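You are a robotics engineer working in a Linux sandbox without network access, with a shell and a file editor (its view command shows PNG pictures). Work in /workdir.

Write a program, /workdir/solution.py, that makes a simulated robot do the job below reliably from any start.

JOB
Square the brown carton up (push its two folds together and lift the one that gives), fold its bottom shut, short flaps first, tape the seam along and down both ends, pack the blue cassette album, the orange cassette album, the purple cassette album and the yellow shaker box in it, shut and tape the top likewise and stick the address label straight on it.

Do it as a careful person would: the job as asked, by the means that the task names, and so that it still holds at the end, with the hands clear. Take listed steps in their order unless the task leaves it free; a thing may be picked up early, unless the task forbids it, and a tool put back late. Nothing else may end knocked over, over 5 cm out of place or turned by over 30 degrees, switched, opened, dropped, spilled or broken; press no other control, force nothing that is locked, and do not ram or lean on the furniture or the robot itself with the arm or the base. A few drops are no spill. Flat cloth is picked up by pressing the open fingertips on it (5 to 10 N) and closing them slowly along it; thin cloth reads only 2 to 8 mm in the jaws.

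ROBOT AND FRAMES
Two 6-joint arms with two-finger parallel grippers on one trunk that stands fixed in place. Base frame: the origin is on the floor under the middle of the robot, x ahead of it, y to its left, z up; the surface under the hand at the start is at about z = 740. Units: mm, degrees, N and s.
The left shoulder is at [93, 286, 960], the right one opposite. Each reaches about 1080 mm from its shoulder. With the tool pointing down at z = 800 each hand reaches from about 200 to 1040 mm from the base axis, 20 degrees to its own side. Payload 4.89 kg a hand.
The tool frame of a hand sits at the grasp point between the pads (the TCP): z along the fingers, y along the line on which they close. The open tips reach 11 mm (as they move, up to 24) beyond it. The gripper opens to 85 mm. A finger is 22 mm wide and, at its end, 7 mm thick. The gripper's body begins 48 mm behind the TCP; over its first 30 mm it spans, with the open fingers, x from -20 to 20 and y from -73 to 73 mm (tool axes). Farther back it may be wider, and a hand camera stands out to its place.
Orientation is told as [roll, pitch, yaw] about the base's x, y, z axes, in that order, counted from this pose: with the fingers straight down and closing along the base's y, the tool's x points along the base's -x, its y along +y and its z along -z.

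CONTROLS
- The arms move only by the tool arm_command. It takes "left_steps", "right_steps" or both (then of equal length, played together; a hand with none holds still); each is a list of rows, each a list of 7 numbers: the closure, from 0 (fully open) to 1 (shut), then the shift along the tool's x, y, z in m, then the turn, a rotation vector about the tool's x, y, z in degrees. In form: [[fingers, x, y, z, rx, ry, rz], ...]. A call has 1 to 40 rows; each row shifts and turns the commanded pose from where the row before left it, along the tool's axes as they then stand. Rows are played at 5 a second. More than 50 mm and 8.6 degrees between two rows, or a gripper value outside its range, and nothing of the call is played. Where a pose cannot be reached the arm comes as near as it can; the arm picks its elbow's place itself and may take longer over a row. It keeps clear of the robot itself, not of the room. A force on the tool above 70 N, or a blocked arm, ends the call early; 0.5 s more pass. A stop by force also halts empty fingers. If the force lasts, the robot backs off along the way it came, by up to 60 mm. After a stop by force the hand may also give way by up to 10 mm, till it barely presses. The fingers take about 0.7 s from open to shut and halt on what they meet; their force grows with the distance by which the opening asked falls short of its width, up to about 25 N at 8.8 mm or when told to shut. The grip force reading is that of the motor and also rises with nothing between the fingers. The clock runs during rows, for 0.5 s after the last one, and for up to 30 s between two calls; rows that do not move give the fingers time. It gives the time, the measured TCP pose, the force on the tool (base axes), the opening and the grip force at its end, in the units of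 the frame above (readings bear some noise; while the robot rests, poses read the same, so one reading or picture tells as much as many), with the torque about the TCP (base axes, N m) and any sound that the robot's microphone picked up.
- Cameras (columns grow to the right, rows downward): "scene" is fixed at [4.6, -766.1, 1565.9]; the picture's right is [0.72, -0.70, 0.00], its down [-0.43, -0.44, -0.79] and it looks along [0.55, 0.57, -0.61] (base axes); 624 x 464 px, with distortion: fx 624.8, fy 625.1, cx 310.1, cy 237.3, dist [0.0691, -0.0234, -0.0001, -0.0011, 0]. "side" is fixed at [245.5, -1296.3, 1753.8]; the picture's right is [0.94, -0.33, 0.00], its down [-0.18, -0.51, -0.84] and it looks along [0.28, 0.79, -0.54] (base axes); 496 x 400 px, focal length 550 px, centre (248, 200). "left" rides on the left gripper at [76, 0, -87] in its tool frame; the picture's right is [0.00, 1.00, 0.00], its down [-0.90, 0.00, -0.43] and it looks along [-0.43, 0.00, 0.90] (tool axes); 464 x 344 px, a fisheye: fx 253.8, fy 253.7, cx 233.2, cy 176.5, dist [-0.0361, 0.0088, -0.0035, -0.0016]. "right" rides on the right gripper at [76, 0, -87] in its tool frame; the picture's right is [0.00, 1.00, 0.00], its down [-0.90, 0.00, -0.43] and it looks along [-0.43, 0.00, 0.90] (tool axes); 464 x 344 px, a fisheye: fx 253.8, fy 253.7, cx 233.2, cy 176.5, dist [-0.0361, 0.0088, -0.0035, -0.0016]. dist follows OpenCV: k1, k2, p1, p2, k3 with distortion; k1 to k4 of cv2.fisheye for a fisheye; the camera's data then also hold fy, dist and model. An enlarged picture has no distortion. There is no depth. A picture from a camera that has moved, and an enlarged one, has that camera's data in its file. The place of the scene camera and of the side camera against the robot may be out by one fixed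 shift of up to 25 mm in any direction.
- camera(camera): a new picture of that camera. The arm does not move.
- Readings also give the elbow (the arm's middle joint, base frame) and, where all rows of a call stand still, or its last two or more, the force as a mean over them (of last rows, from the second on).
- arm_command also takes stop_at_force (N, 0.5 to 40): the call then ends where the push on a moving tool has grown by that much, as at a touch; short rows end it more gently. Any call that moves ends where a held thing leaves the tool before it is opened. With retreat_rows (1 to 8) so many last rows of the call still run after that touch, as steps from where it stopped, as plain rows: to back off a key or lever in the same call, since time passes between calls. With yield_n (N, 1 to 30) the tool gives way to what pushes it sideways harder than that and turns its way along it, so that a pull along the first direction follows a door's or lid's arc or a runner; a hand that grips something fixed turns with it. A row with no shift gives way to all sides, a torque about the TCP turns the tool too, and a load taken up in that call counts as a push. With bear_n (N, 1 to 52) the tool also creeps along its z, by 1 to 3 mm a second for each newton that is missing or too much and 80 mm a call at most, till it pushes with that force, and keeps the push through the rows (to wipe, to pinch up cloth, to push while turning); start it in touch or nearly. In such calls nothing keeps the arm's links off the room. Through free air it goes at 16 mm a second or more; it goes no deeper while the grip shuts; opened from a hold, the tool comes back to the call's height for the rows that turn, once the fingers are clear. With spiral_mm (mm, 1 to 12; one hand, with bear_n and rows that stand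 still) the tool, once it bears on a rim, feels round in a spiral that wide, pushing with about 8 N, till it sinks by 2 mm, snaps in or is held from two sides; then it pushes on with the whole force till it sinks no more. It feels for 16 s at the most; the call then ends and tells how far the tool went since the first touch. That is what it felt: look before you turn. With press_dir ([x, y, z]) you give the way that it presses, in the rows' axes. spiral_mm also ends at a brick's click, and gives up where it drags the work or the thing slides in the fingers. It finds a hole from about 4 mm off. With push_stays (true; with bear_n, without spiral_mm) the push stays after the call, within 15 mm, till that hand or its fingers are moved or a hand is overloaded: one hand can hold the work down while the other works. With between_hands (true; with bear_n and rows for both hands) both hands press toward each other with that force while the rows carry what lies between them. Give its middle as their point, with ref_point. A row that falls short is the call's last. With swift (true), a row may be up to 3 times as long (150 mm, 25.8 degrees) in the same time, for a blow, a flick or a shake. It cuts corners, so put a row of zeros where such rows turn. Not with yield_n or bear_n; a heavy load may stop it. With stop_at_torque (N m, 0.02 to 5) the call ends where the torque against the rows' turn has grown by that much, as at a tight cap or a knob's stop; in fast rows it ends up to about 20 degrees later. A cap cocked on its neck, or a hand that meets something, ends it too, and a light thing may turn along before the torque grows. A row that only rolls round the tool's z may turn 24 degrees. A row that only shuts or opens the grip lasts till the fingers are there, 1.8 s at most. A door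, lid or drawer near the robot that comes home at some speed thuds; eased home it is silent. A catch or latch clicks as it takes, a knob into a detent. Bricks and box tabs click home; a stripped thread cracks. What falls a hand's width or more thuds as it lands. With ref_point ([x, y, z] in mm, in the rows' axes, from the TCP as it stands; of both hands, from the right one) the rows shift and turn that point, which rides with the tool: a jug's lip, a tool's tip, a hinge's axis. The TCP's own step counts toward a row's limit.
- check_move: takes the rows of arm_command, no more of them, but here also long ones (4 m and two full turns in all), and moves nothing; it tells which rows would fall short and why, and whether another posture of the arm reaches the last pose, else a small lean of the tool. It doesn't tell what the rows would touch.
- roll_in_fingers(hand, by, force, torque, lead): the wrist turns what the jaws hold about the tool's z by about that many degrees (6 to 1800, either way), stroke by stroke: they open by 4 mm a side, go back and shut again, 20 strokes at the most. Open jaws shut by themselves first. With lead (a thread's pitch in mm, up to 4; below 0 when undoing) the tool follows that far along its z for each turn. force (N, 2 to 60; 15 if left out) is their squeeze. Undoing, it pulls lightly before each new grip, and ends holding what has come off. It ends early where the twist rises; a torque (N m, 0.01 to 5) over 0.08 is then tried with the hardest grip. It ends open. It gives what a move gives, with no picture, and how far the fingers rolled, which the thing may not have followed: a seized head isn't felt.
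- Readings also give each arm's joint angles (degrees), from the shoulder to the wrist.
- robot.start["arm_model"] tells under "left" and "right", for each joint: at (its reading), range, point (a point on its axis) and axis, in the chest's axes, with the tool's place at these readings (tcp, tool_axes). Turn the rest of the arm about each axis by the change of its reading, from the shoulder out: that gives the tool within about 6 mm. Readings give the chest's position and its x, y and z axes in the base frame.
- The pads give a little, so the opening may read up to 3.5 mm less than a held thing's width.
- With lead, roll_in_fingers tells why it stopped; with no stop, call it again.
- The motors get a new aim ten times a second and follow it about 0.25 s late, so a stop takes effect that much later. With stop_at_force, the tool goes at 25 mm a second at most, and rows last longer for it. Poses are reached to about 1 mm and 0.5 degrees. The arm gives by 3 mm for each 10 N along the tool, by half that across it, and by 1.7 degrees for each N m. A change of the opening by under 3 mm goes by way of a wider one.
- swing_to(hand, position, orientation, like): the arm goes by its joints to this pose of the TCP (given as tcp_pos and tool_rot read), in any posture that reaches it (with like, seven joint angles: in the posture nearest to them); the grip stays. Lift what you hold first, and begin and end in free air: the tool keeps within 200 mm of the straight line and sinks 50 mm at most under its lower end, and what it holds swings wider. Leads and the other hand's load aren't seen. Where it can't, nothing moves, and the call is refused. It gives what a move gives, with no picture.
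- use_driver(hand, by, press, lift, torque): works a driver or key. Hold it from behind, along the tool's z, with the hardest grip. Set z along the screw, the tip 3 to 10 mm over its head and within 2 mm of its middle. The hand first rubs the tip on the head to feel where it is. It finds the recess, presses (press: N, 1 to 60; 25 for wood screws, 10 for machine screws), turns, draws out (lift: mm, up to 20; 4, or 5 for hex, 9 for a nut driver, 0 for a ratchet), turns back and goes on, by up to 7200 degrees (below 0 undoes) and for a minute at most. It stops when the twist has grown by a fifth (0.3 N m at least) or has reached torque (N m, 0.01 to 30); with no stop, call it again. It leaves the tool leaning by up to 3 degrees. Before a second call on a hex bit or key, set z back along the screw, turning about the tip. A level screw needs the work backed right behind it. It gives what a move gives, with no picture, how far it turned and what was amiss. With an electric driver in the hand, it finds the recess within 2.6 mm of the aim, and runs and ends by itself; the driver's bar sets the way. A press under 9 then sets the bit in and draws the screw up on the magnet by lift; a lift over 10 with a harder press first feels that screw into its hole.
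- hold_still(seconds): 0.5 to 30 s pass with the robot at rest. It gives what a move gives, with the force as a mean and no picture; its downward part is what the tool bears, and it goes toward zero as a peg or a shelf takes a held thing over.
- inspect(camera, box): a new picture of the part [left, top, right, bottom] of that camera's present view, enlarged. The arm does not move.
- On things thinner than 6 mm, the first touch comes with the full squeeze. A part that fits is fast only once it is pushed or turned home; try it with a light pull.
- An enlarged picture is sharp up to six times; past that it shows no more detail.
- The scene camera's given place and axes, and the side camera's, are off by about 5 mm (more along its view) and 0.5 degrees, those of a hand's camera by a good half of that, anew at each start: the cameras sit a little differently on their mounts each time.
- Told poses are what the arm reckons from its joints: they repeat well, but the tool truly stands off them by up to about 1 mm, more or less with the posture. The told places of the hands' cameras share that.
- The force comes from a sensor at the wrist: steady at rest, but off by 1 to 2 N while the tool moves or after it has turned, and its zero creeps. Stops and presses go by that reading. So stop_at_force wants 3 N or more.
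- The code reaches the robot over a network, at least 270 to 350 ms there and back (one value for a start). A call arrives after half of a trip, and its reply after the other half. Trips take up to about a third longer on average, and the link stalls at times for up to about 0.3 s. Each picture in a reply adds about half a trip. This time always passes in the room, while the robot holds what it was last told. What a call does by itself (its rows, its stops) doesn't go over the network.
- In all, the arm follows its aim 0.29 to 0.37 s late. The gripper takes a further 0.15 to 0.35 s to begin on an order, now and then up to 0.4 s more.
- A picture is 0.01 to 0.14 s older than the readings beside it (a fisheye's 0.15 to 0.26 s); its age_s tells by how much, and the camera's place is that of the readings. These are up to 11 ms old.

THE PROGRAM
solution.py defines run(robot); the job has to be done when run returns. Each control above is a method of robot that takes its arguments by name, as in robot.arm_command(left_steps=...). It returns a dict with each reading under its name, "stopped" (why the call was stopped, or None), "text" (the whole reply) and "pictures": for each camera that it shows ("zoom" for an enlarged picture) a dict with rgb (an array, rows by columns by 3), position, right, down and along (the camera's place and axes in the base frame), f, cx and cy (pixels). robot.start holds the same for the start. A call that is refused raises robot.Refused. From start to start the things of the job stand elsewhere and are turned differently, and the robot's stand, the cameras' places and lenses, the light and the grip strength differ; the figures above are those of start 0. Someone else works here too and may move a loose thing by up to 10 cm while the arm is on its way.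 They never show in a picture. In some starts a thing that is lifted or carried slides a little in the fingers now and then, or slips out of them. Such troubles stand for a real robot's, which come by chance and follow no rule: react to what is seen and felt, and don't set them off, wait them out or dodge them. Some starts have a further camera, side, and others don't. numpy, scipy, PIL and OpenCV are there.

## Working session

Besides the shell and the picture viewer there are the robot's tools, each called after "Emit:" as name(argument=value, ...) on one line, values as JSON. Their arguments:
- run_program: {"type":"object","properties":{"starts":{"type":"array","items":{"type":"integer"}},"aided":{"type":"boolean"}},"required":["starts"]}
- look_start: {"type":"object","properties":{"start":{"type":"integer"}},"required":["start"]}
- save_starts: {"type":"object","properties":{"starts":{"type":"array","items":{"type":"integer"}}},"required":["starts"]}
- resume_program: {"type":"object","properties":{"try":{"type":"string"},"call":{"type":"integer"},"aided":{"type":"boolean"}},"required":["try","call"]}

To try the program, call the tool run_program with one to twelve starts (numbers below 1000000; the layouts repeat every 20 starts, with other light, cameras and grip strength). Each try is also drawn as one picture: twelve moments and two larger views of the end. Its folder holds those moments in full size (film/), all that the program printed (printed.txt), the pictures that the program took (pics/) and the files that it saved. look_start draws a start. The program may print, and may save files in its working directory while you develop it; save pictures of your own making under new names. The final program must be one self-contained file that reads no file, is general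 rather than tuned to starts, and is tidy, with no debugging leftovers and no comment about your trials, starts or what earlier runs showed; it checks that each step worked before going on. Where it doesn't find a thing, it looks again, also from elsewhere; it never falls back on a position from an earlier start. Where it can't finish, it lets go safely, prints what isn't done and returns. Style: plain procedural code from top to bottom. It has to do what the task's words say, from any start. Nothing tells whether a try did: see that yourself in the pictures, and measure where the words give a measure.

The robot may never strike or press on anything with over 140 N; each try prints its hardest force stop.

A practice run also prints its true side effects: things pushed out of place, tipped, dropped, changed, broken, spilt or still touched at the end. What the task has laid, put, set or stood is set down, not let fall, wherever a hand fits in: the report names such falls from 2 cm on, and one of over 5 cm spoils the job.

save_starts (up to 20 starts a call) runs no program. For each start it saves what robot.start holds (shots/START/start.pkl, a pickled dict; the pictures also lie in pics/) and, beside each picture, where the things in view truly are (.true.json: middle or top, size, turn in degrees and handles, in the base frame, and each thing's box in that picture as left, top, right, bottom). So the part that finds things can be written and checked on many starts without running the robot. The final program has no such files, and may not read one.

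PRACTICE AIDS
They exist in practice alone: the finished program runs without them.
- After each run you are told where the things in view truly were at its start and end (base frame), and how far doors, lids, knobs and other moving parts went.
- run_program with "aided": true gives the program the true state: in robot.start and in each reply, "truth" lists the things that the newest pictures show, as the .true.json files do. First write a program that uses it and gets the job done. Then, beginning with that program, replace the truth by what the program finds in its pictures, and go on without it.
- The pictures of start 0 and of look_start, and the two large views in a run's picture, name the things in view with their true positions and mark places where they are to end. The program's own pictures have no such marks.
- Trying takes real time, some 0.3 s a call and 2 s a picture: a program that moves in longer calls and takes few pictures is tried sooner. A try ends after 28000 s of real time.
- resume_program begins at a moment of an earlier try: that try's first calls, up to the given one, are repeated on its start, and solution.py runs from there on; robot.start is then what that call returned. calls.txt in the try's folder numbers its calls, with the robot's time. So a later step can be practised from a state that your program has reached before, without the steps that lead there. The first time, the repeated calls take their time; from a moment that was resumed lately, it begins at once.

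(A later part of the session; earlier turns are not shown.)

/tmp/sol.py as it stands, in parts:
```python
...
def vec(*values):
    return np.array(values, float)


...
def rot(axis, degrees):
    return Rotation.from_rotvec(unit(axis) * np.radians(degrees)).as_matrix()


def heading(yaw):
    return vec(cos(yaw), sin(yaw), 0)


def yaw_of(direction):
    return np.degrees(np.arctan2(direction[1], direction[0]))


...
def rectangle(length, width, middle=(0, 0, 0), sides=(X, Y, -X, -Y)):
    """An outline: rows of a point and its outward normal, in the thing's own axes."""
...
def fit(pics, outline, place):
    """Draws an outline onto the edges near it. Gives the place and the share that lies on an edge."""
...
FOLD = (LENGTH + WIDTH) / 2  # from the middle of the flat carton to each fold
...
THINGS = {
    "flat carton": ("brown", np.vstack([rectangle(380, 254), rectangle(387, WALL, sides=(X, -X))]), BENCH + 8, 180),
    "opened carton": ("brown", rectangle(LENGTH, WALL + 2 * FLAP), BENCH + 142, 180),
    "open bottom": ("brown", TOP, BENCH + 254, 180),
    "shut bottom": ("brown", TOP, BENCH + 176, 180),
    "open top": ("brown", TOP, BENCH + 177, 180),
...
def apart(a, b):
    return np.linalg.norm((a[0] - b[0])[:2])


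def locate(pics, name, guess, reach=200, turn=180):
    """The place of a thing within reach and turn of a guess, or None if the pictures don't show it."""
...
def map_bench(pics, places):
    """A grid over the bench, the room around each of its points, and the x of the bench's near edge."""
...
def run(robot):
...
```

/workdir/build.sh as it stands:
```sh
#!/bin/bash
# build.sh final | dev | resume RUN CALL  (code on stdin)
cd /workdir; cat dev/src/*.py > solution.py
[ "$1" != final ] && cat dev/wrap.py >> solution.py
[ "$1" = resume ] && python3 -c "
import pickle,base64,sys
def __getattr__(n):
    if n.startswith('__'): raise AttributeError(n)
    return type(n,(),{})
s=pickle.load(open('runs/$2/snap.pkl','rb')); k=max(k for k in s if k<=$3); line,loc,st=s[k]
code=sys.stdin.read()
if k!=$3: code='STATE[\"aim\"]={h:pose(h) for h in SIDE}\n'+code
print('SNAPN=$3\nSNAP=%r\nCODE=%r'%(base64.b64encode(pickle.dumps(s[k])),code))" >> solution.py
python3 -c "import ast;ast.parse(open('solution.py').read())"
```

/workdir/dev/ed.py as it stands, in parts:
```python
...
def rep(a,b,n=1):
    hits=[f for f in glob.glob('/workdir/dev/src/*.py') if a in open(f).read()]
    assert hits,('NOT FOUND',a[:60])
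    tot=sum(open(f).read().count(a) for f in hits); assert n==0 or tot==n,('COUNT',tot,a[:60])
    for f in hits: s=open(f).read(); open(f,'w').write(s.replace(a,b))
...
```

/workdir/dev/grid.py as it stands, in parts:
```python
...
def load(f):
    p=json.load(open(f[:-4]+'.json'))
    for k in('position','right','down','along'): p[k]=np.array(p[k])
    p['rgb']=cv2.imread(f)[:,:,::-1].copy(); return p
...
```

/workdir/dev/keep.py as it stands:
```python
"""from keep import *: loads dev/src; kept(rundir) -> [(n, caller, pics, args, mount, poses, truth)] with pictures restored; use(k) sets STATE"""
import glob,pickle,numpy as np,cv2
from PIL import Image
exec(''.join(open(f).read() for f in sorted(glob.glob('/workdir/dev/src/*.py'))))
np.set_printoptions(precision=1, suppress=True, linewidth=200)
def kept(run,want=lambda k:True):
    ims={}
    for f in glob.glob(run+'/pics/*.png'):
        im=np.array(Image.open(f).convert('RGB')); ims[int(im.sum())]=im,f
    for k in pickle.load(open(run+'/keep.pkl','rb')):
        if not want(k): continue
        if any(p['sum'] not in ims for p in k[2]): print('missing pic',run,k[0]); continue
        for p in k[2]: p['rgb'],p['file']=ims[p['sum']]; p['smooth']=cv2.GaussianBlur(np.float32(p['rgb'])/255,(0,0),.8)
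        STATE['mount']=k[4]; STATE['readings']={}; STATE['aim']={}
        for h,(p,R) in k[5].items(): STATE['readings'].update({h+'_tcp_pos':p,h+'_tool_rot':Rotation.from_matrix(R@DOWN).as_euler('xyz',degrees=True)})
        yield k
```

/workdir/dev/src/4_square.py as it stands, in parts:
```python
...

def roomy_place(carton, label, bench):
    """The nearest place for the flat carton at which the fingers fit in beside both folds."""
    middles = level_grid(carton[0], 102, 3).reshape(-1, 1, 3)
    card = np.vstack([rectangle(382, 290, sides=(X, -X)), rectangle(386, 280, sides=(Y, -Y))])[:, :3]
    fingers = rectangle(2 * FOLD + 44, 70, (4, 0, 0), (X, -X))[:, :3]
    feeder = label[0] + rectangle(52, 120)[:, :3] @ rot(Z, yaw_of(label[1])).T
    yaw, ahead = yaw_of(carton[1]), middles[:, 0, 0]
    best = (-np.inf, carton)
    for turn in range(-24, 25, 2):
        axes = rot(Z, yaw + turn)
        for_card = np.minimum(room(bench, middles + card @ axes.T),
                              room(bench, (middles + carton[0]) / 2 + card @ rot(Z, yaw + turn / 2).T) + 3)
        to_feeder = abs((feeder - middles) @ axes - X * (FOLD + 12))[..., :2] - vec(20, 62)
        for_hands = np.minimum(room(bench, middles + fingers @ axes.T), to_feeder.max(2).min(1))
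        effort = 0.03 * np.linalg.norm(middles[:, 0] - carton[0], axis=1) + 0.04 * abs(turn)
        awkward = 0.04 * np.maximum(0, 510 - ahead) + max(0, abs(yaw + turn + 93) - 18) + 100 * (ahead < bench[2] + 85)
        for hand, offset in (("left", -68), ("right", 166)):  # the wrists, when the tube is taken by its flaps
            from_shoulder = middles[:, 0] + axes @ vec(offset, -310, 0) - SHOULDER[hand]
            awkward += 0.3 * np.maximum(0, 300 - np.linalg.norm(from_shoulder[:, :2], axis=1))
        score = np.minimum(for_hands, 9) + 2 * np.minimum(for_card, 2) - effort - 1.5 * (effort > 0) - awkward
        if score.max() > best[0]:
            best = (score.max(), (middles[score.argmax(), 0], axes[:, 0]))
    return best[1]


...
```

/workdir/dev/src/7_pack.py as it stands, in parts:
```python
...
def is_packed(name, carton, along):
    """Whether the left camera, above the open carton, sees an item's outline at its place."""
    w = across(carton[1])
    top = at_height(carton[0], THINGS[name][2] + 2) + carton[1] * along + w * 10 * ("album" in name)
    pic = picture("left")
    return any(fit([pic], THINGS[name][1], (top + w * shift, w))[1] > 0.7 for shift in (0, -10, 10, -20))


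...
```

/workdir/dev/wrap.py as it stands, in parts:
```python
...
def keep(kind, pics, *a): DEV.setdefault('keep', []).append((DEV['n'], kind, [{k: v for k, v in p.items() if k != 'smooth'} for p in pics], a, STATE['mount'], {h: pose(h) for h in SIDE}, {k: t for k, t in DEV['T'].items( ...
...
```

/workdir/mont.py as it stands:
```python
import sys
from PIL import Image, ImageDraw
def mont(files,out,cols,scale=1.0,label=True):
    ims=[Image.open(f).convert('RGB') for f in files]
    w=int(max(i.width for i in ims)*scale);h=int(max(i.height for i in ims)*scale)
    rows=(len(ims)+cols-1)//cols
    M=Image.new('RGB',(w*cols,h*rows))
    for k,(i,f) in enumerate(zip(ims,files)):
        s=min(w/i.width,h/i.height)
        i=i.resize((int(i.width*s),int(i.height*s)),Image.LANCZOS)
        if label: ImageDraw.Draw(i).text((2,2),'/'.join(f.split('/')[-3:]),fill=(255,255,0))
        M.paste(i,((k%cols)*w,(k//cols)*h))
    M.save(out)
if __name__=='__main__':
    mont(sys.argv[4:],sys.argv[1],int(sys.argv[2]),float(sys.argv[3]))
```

```bash
cd /workdir; cat > /tmp/p.py <<'E'
import pickle,numpy as np
for k in pickle.load(open('/workdir/runs/051_start3/keep.pkl','rb')):
    if k[0]<80: print(k[0],k[1],k[3][0] if k[3] else '',[(n[:6],t['centre']) for n,t in k[6].items() if 'yellow sh' in n or 'blue cas' in n])
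E
python3 /tmp/p.py | uniq; cd runs/051_start3; ls pics | head -24 | tr '\n' ' '; cd /workdir; python3 mont.py /tmp/m.png 3 1.2 runs/051_start3/film/0[0-4]*.png runs/051_start3/pics/047_left.png
```

```text
20 survey blue album [('blue c', [730.0, 383.0, 780.0]), ('yellow', [733.0, 305.0, 778.0])]
20 survey orange album [('blue c', [730.0, 383.0, 780.0]), ('yellow', [733.0, 305.0, 778.0])]
20 survey purple album [('blue c', [730.0, 383.0, 780.0]), ('yellow', [733.0, 305.0, 778.0])]
20 survey yellow shaker [('blue c', [730.0, 383.0, 780.0]), ('yellow', [733.0, 305.0, 778.0])]
20 survey flat carton [('blue c', [730.0, 383.0, 780.0]), ('yellow', [733.0, 305.0, 778.0])]
20 survey label [('blue c', [730.0, 383.0, 780.0]), ('yellow', [733.0, 305.0, 778.0])]
20 survey tape gun [('blue c', [730.0, 383.0, 780.0]), ('yellow', [733.0, 305.0, 778.0])]
24 find_flat flat carton [('blue c', [730.0, 383.0, 780.0]), ('yellow', [733.0, 305.0, 778.0])]
37 find_flat flat carton [('blue c', [730.0, 383.0, 780.0]), ('yellow', [733.0, 305.0, 778.0])]
48 find_flat flat carton [('blue c', [730.0, 383.0, 780.0]), ('yellow', [733.0, 305.0, 778.0])]
59 square_up flat carton [('blue c', [725.0, 364.0, 780.0]), ('yellow', [731.0, 285.0, 778.0])]
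59 square_up opened carton [('blue c', [725.0, 364.0, 780.0]), ('yellow', [731.0, 285.0, 778.0])]
72 find open bottom [('blue c', [725.0, 364.0, 780.0]), ('yellow', [731.0, 285.0, 778.0])]
000_left.json 000_left.png 000_right.json 000_right.png 000_scene.json 000_scene.png 000_side.json 000_side.png 003_left.json 003_left.png 004_right.json 004_right.png 008_left.json 008_left.png 009_right.json 009_right.png 013_left.json 013_left.png 014_right.json 014_right.png 018_left.json 018_left.png 019_right.json 019_right.png Traceback (most recent call last):
  File "/workdir/mont.py", line 15, in <module>
    mont(sys.argv[4:],sys.argv[1],int(sys.argv[2]),float(sys.argv[3]))
    ~~~~^^^^^^^^^^^^^^^^^^^^^^^^^^^^^^^^^^^^^^^^^^^^^^^^^^^^^^^^^^^^^^
  File "/workdir/mont.py", line 4, in mont
    ims=[Image.open(f).convert('RGB') for f in files]
         ~~~~~~~~~~^^^
    fp = builtins.open(filename, "rb")
FileNotFoundError: [Errno 2] No such file or directory: 'runs/051_start3/pics/047_left.png'
```

View /tmp/m.png

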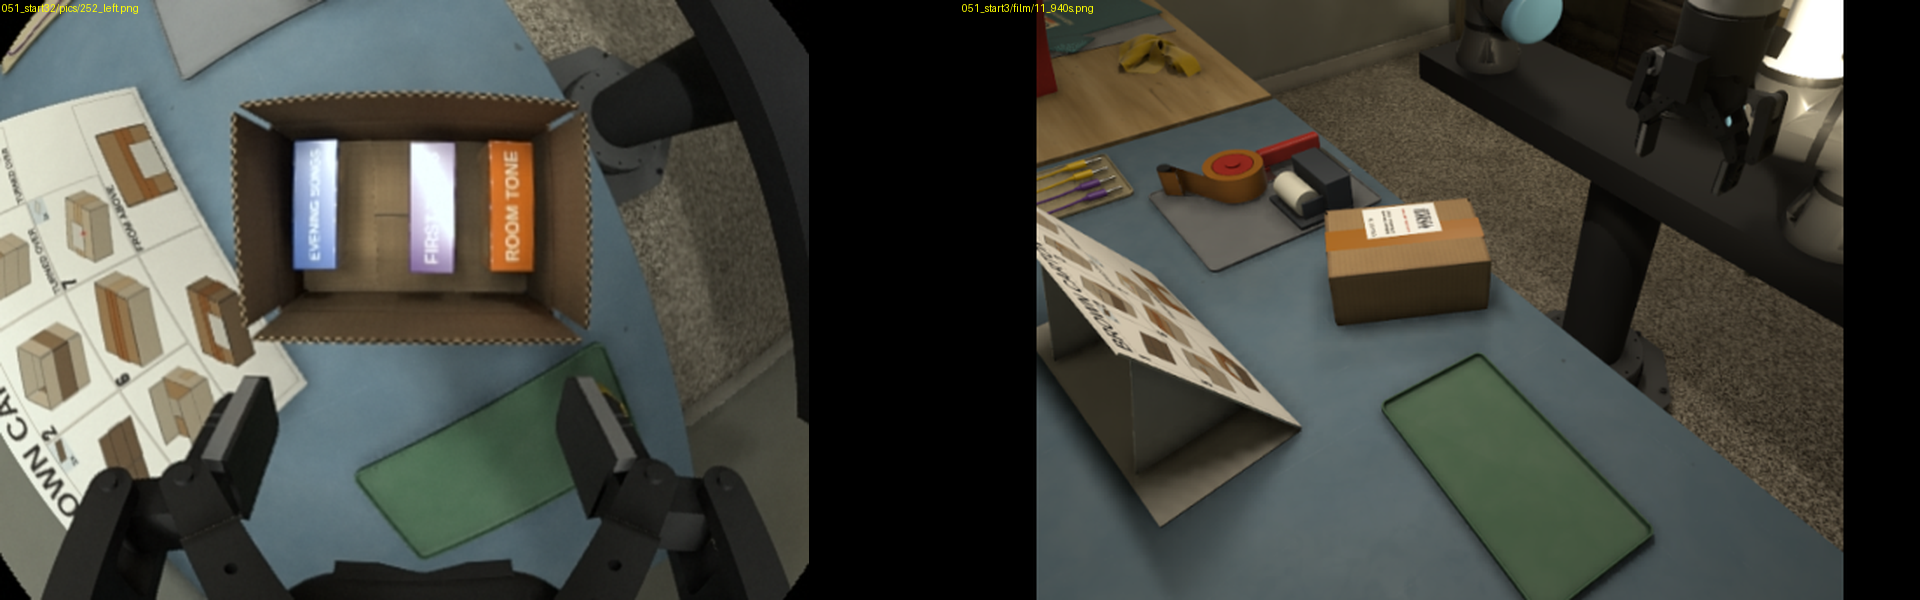

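```bash
cd /workdir; ls runs/051_start3/pics/*.png | sed -n 13,24p; python3 mont.py /tmp/m.png 3 1.3 runs/051_start3/film/0[0-3]*.png $(ls runs/051_start3/pics/*left.png | sed -n 9,10p)
```

```text
runs/051_start3/pics/023_left.png
runs/051_start3/pics/024_right.png
runs/051_start3/pics/028_left.png
runs/051_start3/pics/029_right.png
runs/051_start3/pics/045_left.png
runs/051_start3/pics/046_right.png
runs/051_start3/pics/059_left.png
runs/051_start3/pics/060_right.png
runs/051_start3/pics/075_left.png
runs/051_start3/pics/076_right.png
runs/051_start3/pics/093_left.png
runs/051_start3/pics/107_left.png
```

View /tmp/m.png

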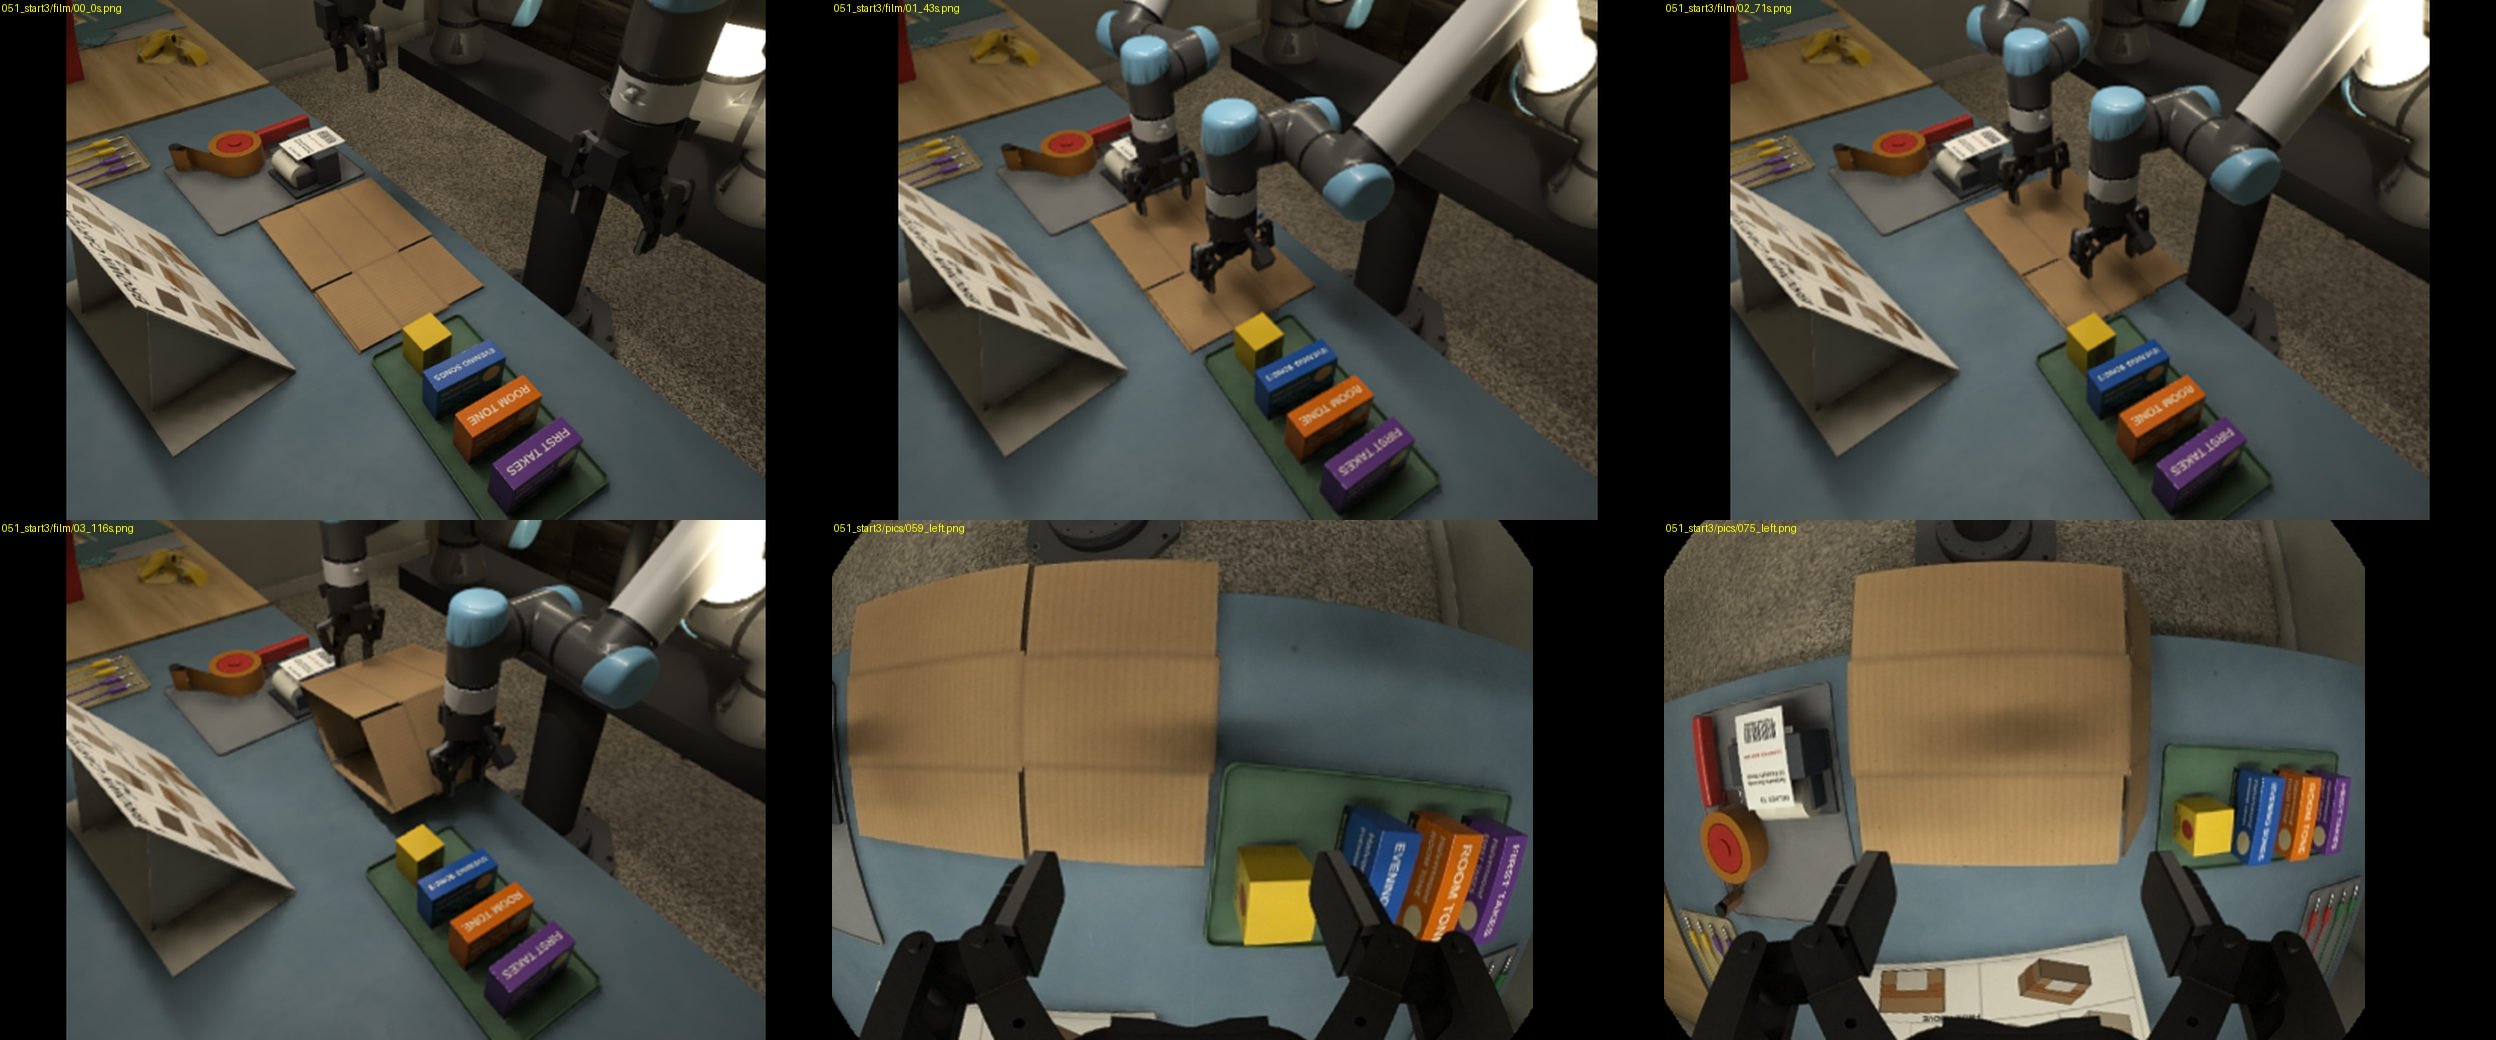

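```bash
cd /workdir; grep -h "open_carton:660" runs/051*/log.txt runs/046*/log.txt | cut -c1-120; grep -h "open_carton:65[0-9]" runs/046*/log.txt | awk '$3!~/:64/' | grep -v " r\[" | cut -c1-120;  cat > /tmp/p.py <<'E'
import sys; sys.path.insert(0,'/workdir/dev')
from keep import *
im=cv2.imread('/workdir/runs/051_start3/bench.png')
c=vec(674.5,47.5,0); g0=c-vec(450,450,0)
im=cv2.resize(im,None,fx=4,fy=4,interpolation=cv2.INTER_NEAREST)
def poly(m,L,W,yaw,col):
    P=np.array([m+rot(Z,yaw)@vec(a*L/2,b*W/2,0) for a,b in((1,1),(1,-1),(-1,-1),(-1,1))])
    cv2.polylines(im,[np.int32(((P-g0)[:,1::-1]/2+.5)*4)],True,col,1)
poly(vec(733,423,0),170,330,-5,(0,255,0)); poly(vec(590,66.6,0),384,254,-93,(0,128,255))
for s in(-1,1): poly(vec(600,265,0)+heading(-3)*28.5*s,7,22,-3,(0,0,255))
cv2.imwrite('/tmp/m.png',im[400:1300,900:1800])
E
python3 /tmp/p.py
```

```text
27 52s open_carton:660<square_up:684 l[515 281 763] F[ 0.6  1.7 -2.7] o50.4
39 76s open_carton:660<square_up:684 l[453 308 762] F[1.  2.3 0. ] o50.4
51 99s open_carton:660<square_up:684 l[601 265 766] F[-4.1  0.3  7.7] o50.8
38 74s open_carton:660<square_up:684 l[645 165 762] F[ 0.6 -0.3  1.8] o50.6
27 52s open_carton:660<square_up:684 l[659 222 763] F[-0.7  2.8 -2. ] o50.4
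39 79s open_carton:660<square_up:684 l[628 176 762] F[ 1.3  2.7 -1.1] o50.4
39 79s open_carton:660<square_up:684 l[423 321 762] F[ 0.7 -0.3 -0.6] o50.3
27 51s open_carton:660<square_up:684 l[556 275 762] F[-1.7  1.   0.8] o50.4
40 82s open_carton:660<square_up:684 l[562 115 762] F[1.5 2.2 1.1] o50.4
51 101s open_carton:660<square_up:684 l[651 327 762] F[-0.6 -0.4 -0.7] o50.4
40 78s open_carton:660<square_up:684 l[636 167 762] F[ 0.5  2.1 -1.6] o50.4
40 80s open_carton:660<square_up:684 l[690 151 762] F[-1.4  3.1  2.9] o50.4
27 54s open_carton:660<square_up:684 l[644 245 763] F[0.  2.  1.7] o50.4
27 55s open_carton:660<square_up:684 l[559 270 762] F[ 0.6  1.  -1.5] o50.3
39 77s open_carton:660<square_up:684 l[549 302 762] F[-0.1  6.9  2.8] o50.4
27 54s open_carton:660<square_up:684 l[660 223 762] F[-1.6  1.7  0.9] o50.5
27 55s open_carton:660<square_up:684 l[648 249 762] F[ 0.3 -0.2 -1.9] o50.5
39 82s open_carton:660<square_up:684 l[616 177 763] F[ 0.8  2.8 -1.4] o50.4
40 82s open_carton:660<square_up:684 l[422 320 762] F[ 0.3  2.  -0.2] o50.3
```

View /tmp/m.png

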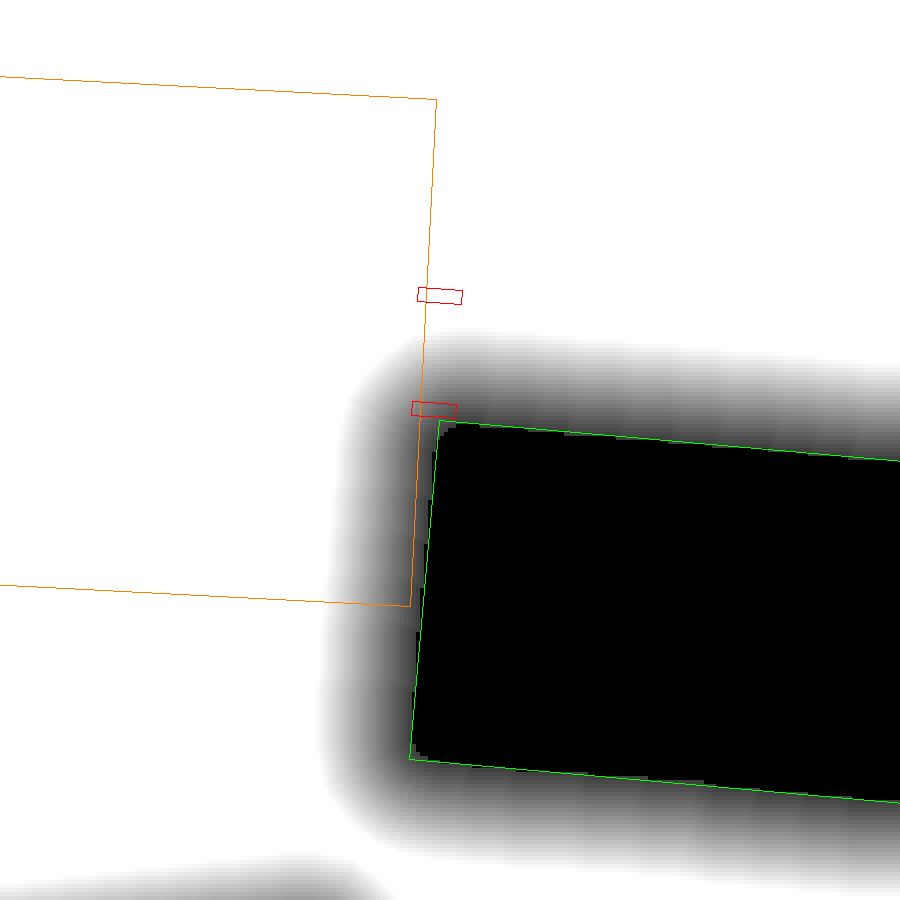

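```bash
cd /workdir; cat > dev/roomy.py <<'E'
import sys,json,os; sys.path.insert(0,'/workdir/dev')
from keep import *
import keep
from multiprocessing import Pool
src=open('/workdir/dev/src/4_square.py').read()
def truth(s):
    T={}
    for f in glob.glob(f'/workdir/shots/{s%20}/pics/*.true.json'):
        j=json.load(open(f)); j=j if isinstance(j,list) else j.get('things',j)
        for t in j: T[t['name']]=t
    return T
def dist(P,t):
    d=abs((P-vec(*t['centre']))@rot(Z,t['yaw']))[:,:2]-vec(*t['size'][:2])/2
    return (np.linalg.norm(np.maximum(d,0),axis=1)+np.minimum(d.max(1),0)).min()
def job(run):
    s=int(run.split('start')[1]); c=f'/tmp/bench_{os.path.basename(run)}.pkl'
    if not os.path.exists(c):
        places={}
        for k in kept(run,lambda k:k[1] in('survey','<dictcomp>')):
            places[k[3][0]]=locate(k[2],*k[3]) or k[3][1]; pics=k[2]
        if not places: return run+' none'
        pickle.dump((places,map_bench(pics,places)),open(c,'wb'))
    places,bench=pickle.load(open(c,'rb')); T=truth(s); out='%2d edge %.0f'%(s,bench[2])
    for W in WS:
        g=dict(keep.__dict__); exec(src.replace('44, 70,','44, %d,'%W),g)
        p=g['roomy_place'](places['flat carton'],places['label'],bench); A=rot(Z,yaw_of(p[1]))
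        L=p[0]+rectangle(22,76,(-FOLD-7,0,0))[:,:3]@A.T; R=p[0]+rectangle(22,76,(FOLD+15,0,0))[:,:3]@A.T
        C=p[0]+rectangle(384,254)[:,:3]@A.T
        o=[t for n,t in T.items() if 'tray' in n or 'mat' in n]
        out+=' | %s %.0f move %.0f L%.0f R%.0f C%.0f'%(np.int32(p[0][:2]),yaw_of(p[1]),apart(p,places['flat carton']),*(min(dist(P,t) for t in o) for P in (L,R,C)))
    return out
WS=[int(a) for a in sys.argv[1:]]
runs={}
for r in sorted(glob.glob('/workdir/runs/0[45]*')):
    if os.path.exists(r+'/keep.pkl') and 'MOUNT' in open(r+'/log.txt').read(): runs[int(r.split('start')[1])%20]=r
with Pool(4) as p:
    for o in p.imap(job,[runs[k] for k in sorted(runs)]): print(o)
E
OMP_NUM_THREADS=1 timeout 550 python3 dev/roomy.py 70 86
```

```text
20 edge 504 | [688 -42] -109 move 0 L26 R10 C10 | [688 -42] -109 move 0 L26 R10 C10multiprocessing.pool.RemoteTraceback: 
"""
Traceback (most recent call last):
  File "/workdir/dev/roomy.py", line 30, in job
    out+=' | %s %.0f move %.0f L%.0f R%.0f C%.0f'%(np.int32(p[0][:2]),yaw_of(p[1]),apart(p,places['flat carton']),*(min(dist(P,t) for t in o) for P in (L,R,C)))
                                                  ^^^^^^^^^^^^^^^^^^^^^^^^^^^^^^^^^^^^^^^^^^^^^^^^^^^^^^^^^^^^^^^^^^^^^^^^^^^^^^^^^^^^^^^^^^^^^^^^^^^^^^^^^^^^^^
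  File "/workdir/dev/roomy.py", line 30, in <genexpr>
    out+=' | %s %.0f move %.0f L%.0f R%.0f C%.0f'%(np.int32(p[0][:2]),yaw_of(p[1]),apart(p,places['flat carton']),*(min(dist(P,t) for t in o) for P in (L,R,C)))
                                                                                                                    ~~~^^^^^^^^^^^^^^^^^^^^^^
ValueError: min() iterable argument is empty
"""

The above exception was the direct cause of the following exception:

Traceback (most recent call last):
  File "/workdir/dev/roomy.py", line 37, in <module>
    for o in p.imap(job,[runs[k] for k in sorted(runs)]): print(o)
             ~~~~~~^^^^^^^^^^^^^^^^^^^^^^^^^^^^^^^^^^^^^
ValueError: min() iterable argument is empty
```

```bash
cd /workdir; sed -i 's/min(dist(P,t) for t in o)/min([dist(P,t) for t in o]+[999])/' dev/roomy.py; ls shots; OMP_NUM_THREADS=1 timeout 550 python3 dev/roomy.py 70 86
```

```text
0
1
10
11
12
13
14
15
16
17
18
19
2
3
4
5
6
7
8
9
20 edge 504 | [688 -42] -109 move 0 L26 R10 C10 | [688 -42] -109 move 0 L26 R10 C10
 1 edge 307 | [510 -72] -107 move 31 L999 R999 C999 | [510 -72] -107 move 31 L999 R999 C999
 3 edge 502 | [587  68] -92 move 89 L0 R395 C4 | [587  65] -90 move 89 L7 R396 C3
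24 edge 452 | [658  19] -94 move 45 L7 R403 C8 | [667  19] -92 move 52 L8 R407 C11
 5 edge 452 | [612  55] -100 move 3 L20 R411 C21 | [612  55] -100 move 3 L20 R411 C21
 6 edge 452 | [639 -20] -85 move 31 L7 R402 C6 | [645 -20] -85 move 34 L9 R403 C8
27 edge 501 | [701 147] -75 move 0 L423 R30 C36 | [701 147] -75 move 0 L423 R30 C36
 8 edge 304 | [471 124] -75 move 30 L999 R999 C999 | [465 127] -75 move 34 L999 R999 C999
 9 edge 356 | [564  73] -87 move 3 L6 R412 C24 | [564  73] -87 move 3 L6 R412 C24
10 edge 267 | [ 501 -162] -114 move 96 L287 R686 C293 | [ 498 -162] -114 move 93 L287 R687 C295
31 edge 352 | [438  77] -86 move 85 L1 R399 C3 | [441  74] -86 move 82 L3 R402 C6
32 edge 404 | [602 -28] -99 move 30 L36 R433 C37 | [605 -28] -99 move 30 L36 R433 C37
13 edge 306 | [515  82] -90 move 0 L999 R999 C999 | [515  82] -90 move 0 L999 R999 C999
14 edge 503 | [692 -46] -89 move 15 L16 R421 C34 | [692 -46] -89 move 15 L16 R421 C34
15 edge 403 | [588  54] -106 move 0 L15 R411 C15 | [588  54] -106 move 0 L15 R411 C15
16 edge 403 | [603  79] -77 move 3 L999 R999 C999 | [603  82] -77 move 6 L999 R999 C999
17 edge 354 | [549 100] -92 move 30 L4 R410 C18 | [564 100] -90 move 45 L5 R411 C22
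38 edge 501 | [681  24] -84 move 0 L999 R999 C999 | [681  24] -84 move 0 L999 R999 C999
19 edge 305 | [502 115] -77 move 12 L13 R419 C30 | [502 115] -77 move 12 L13 R419 C30
```

```bash
cd /workdir; cat dev/ed.py | head -20; python3 - <<'E'
import sys; sys.path.insert(0,'dev')
from ed import *
rep("rectangle(2 * FOLD + 44, 70,","rectangle(2 * FOLD + 44, 86,")
rep("""    return any(fit([pic], THINGS[name][1], (top + w * shift, w))[1] > 0.7 for shift in (0, -10, 10, -20))
""","""    return any(fit([pic], THINGS[name][1], (top + carton[1] * on + w * aside_by, w))[1] > 0.7
               for aside_by in (0, -10, 10, -20) for on in (0, -8, 8))
""")
E
./build.sh dev
```

```text
import glob
def rep(a,b,n=1):
    hits=[f for f in glob.glob('/workdir/dev/src/*.py') if a in open(f).read()]
    assert hits,('NOT FOUND',a[:60])
    tot=sum(open(f).read().count(a) for f in hits); assert n==0 or tot==n,('COUNT',tot,a[:60])
    for f in hits: s=open(f).read(); open(f,'w').write(s.replace(a,b))
def fn(name,new):
    """replace a whole top-level function"""
    import re
    for f in glob.glob('/workdir/dev/src/*.py'):
        s=open(f).read(); m=re.search(r'^def %s\(.*?(?=^\S|\Z)'%name,s,re.S|re.M)
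        if m: open(f,'w').write(s[:m.start()]+(new.strip('\n')+'\n\n\n' if new.strip() else '')+s[m.end():]); return
    raise Exception('no function '+name)
```

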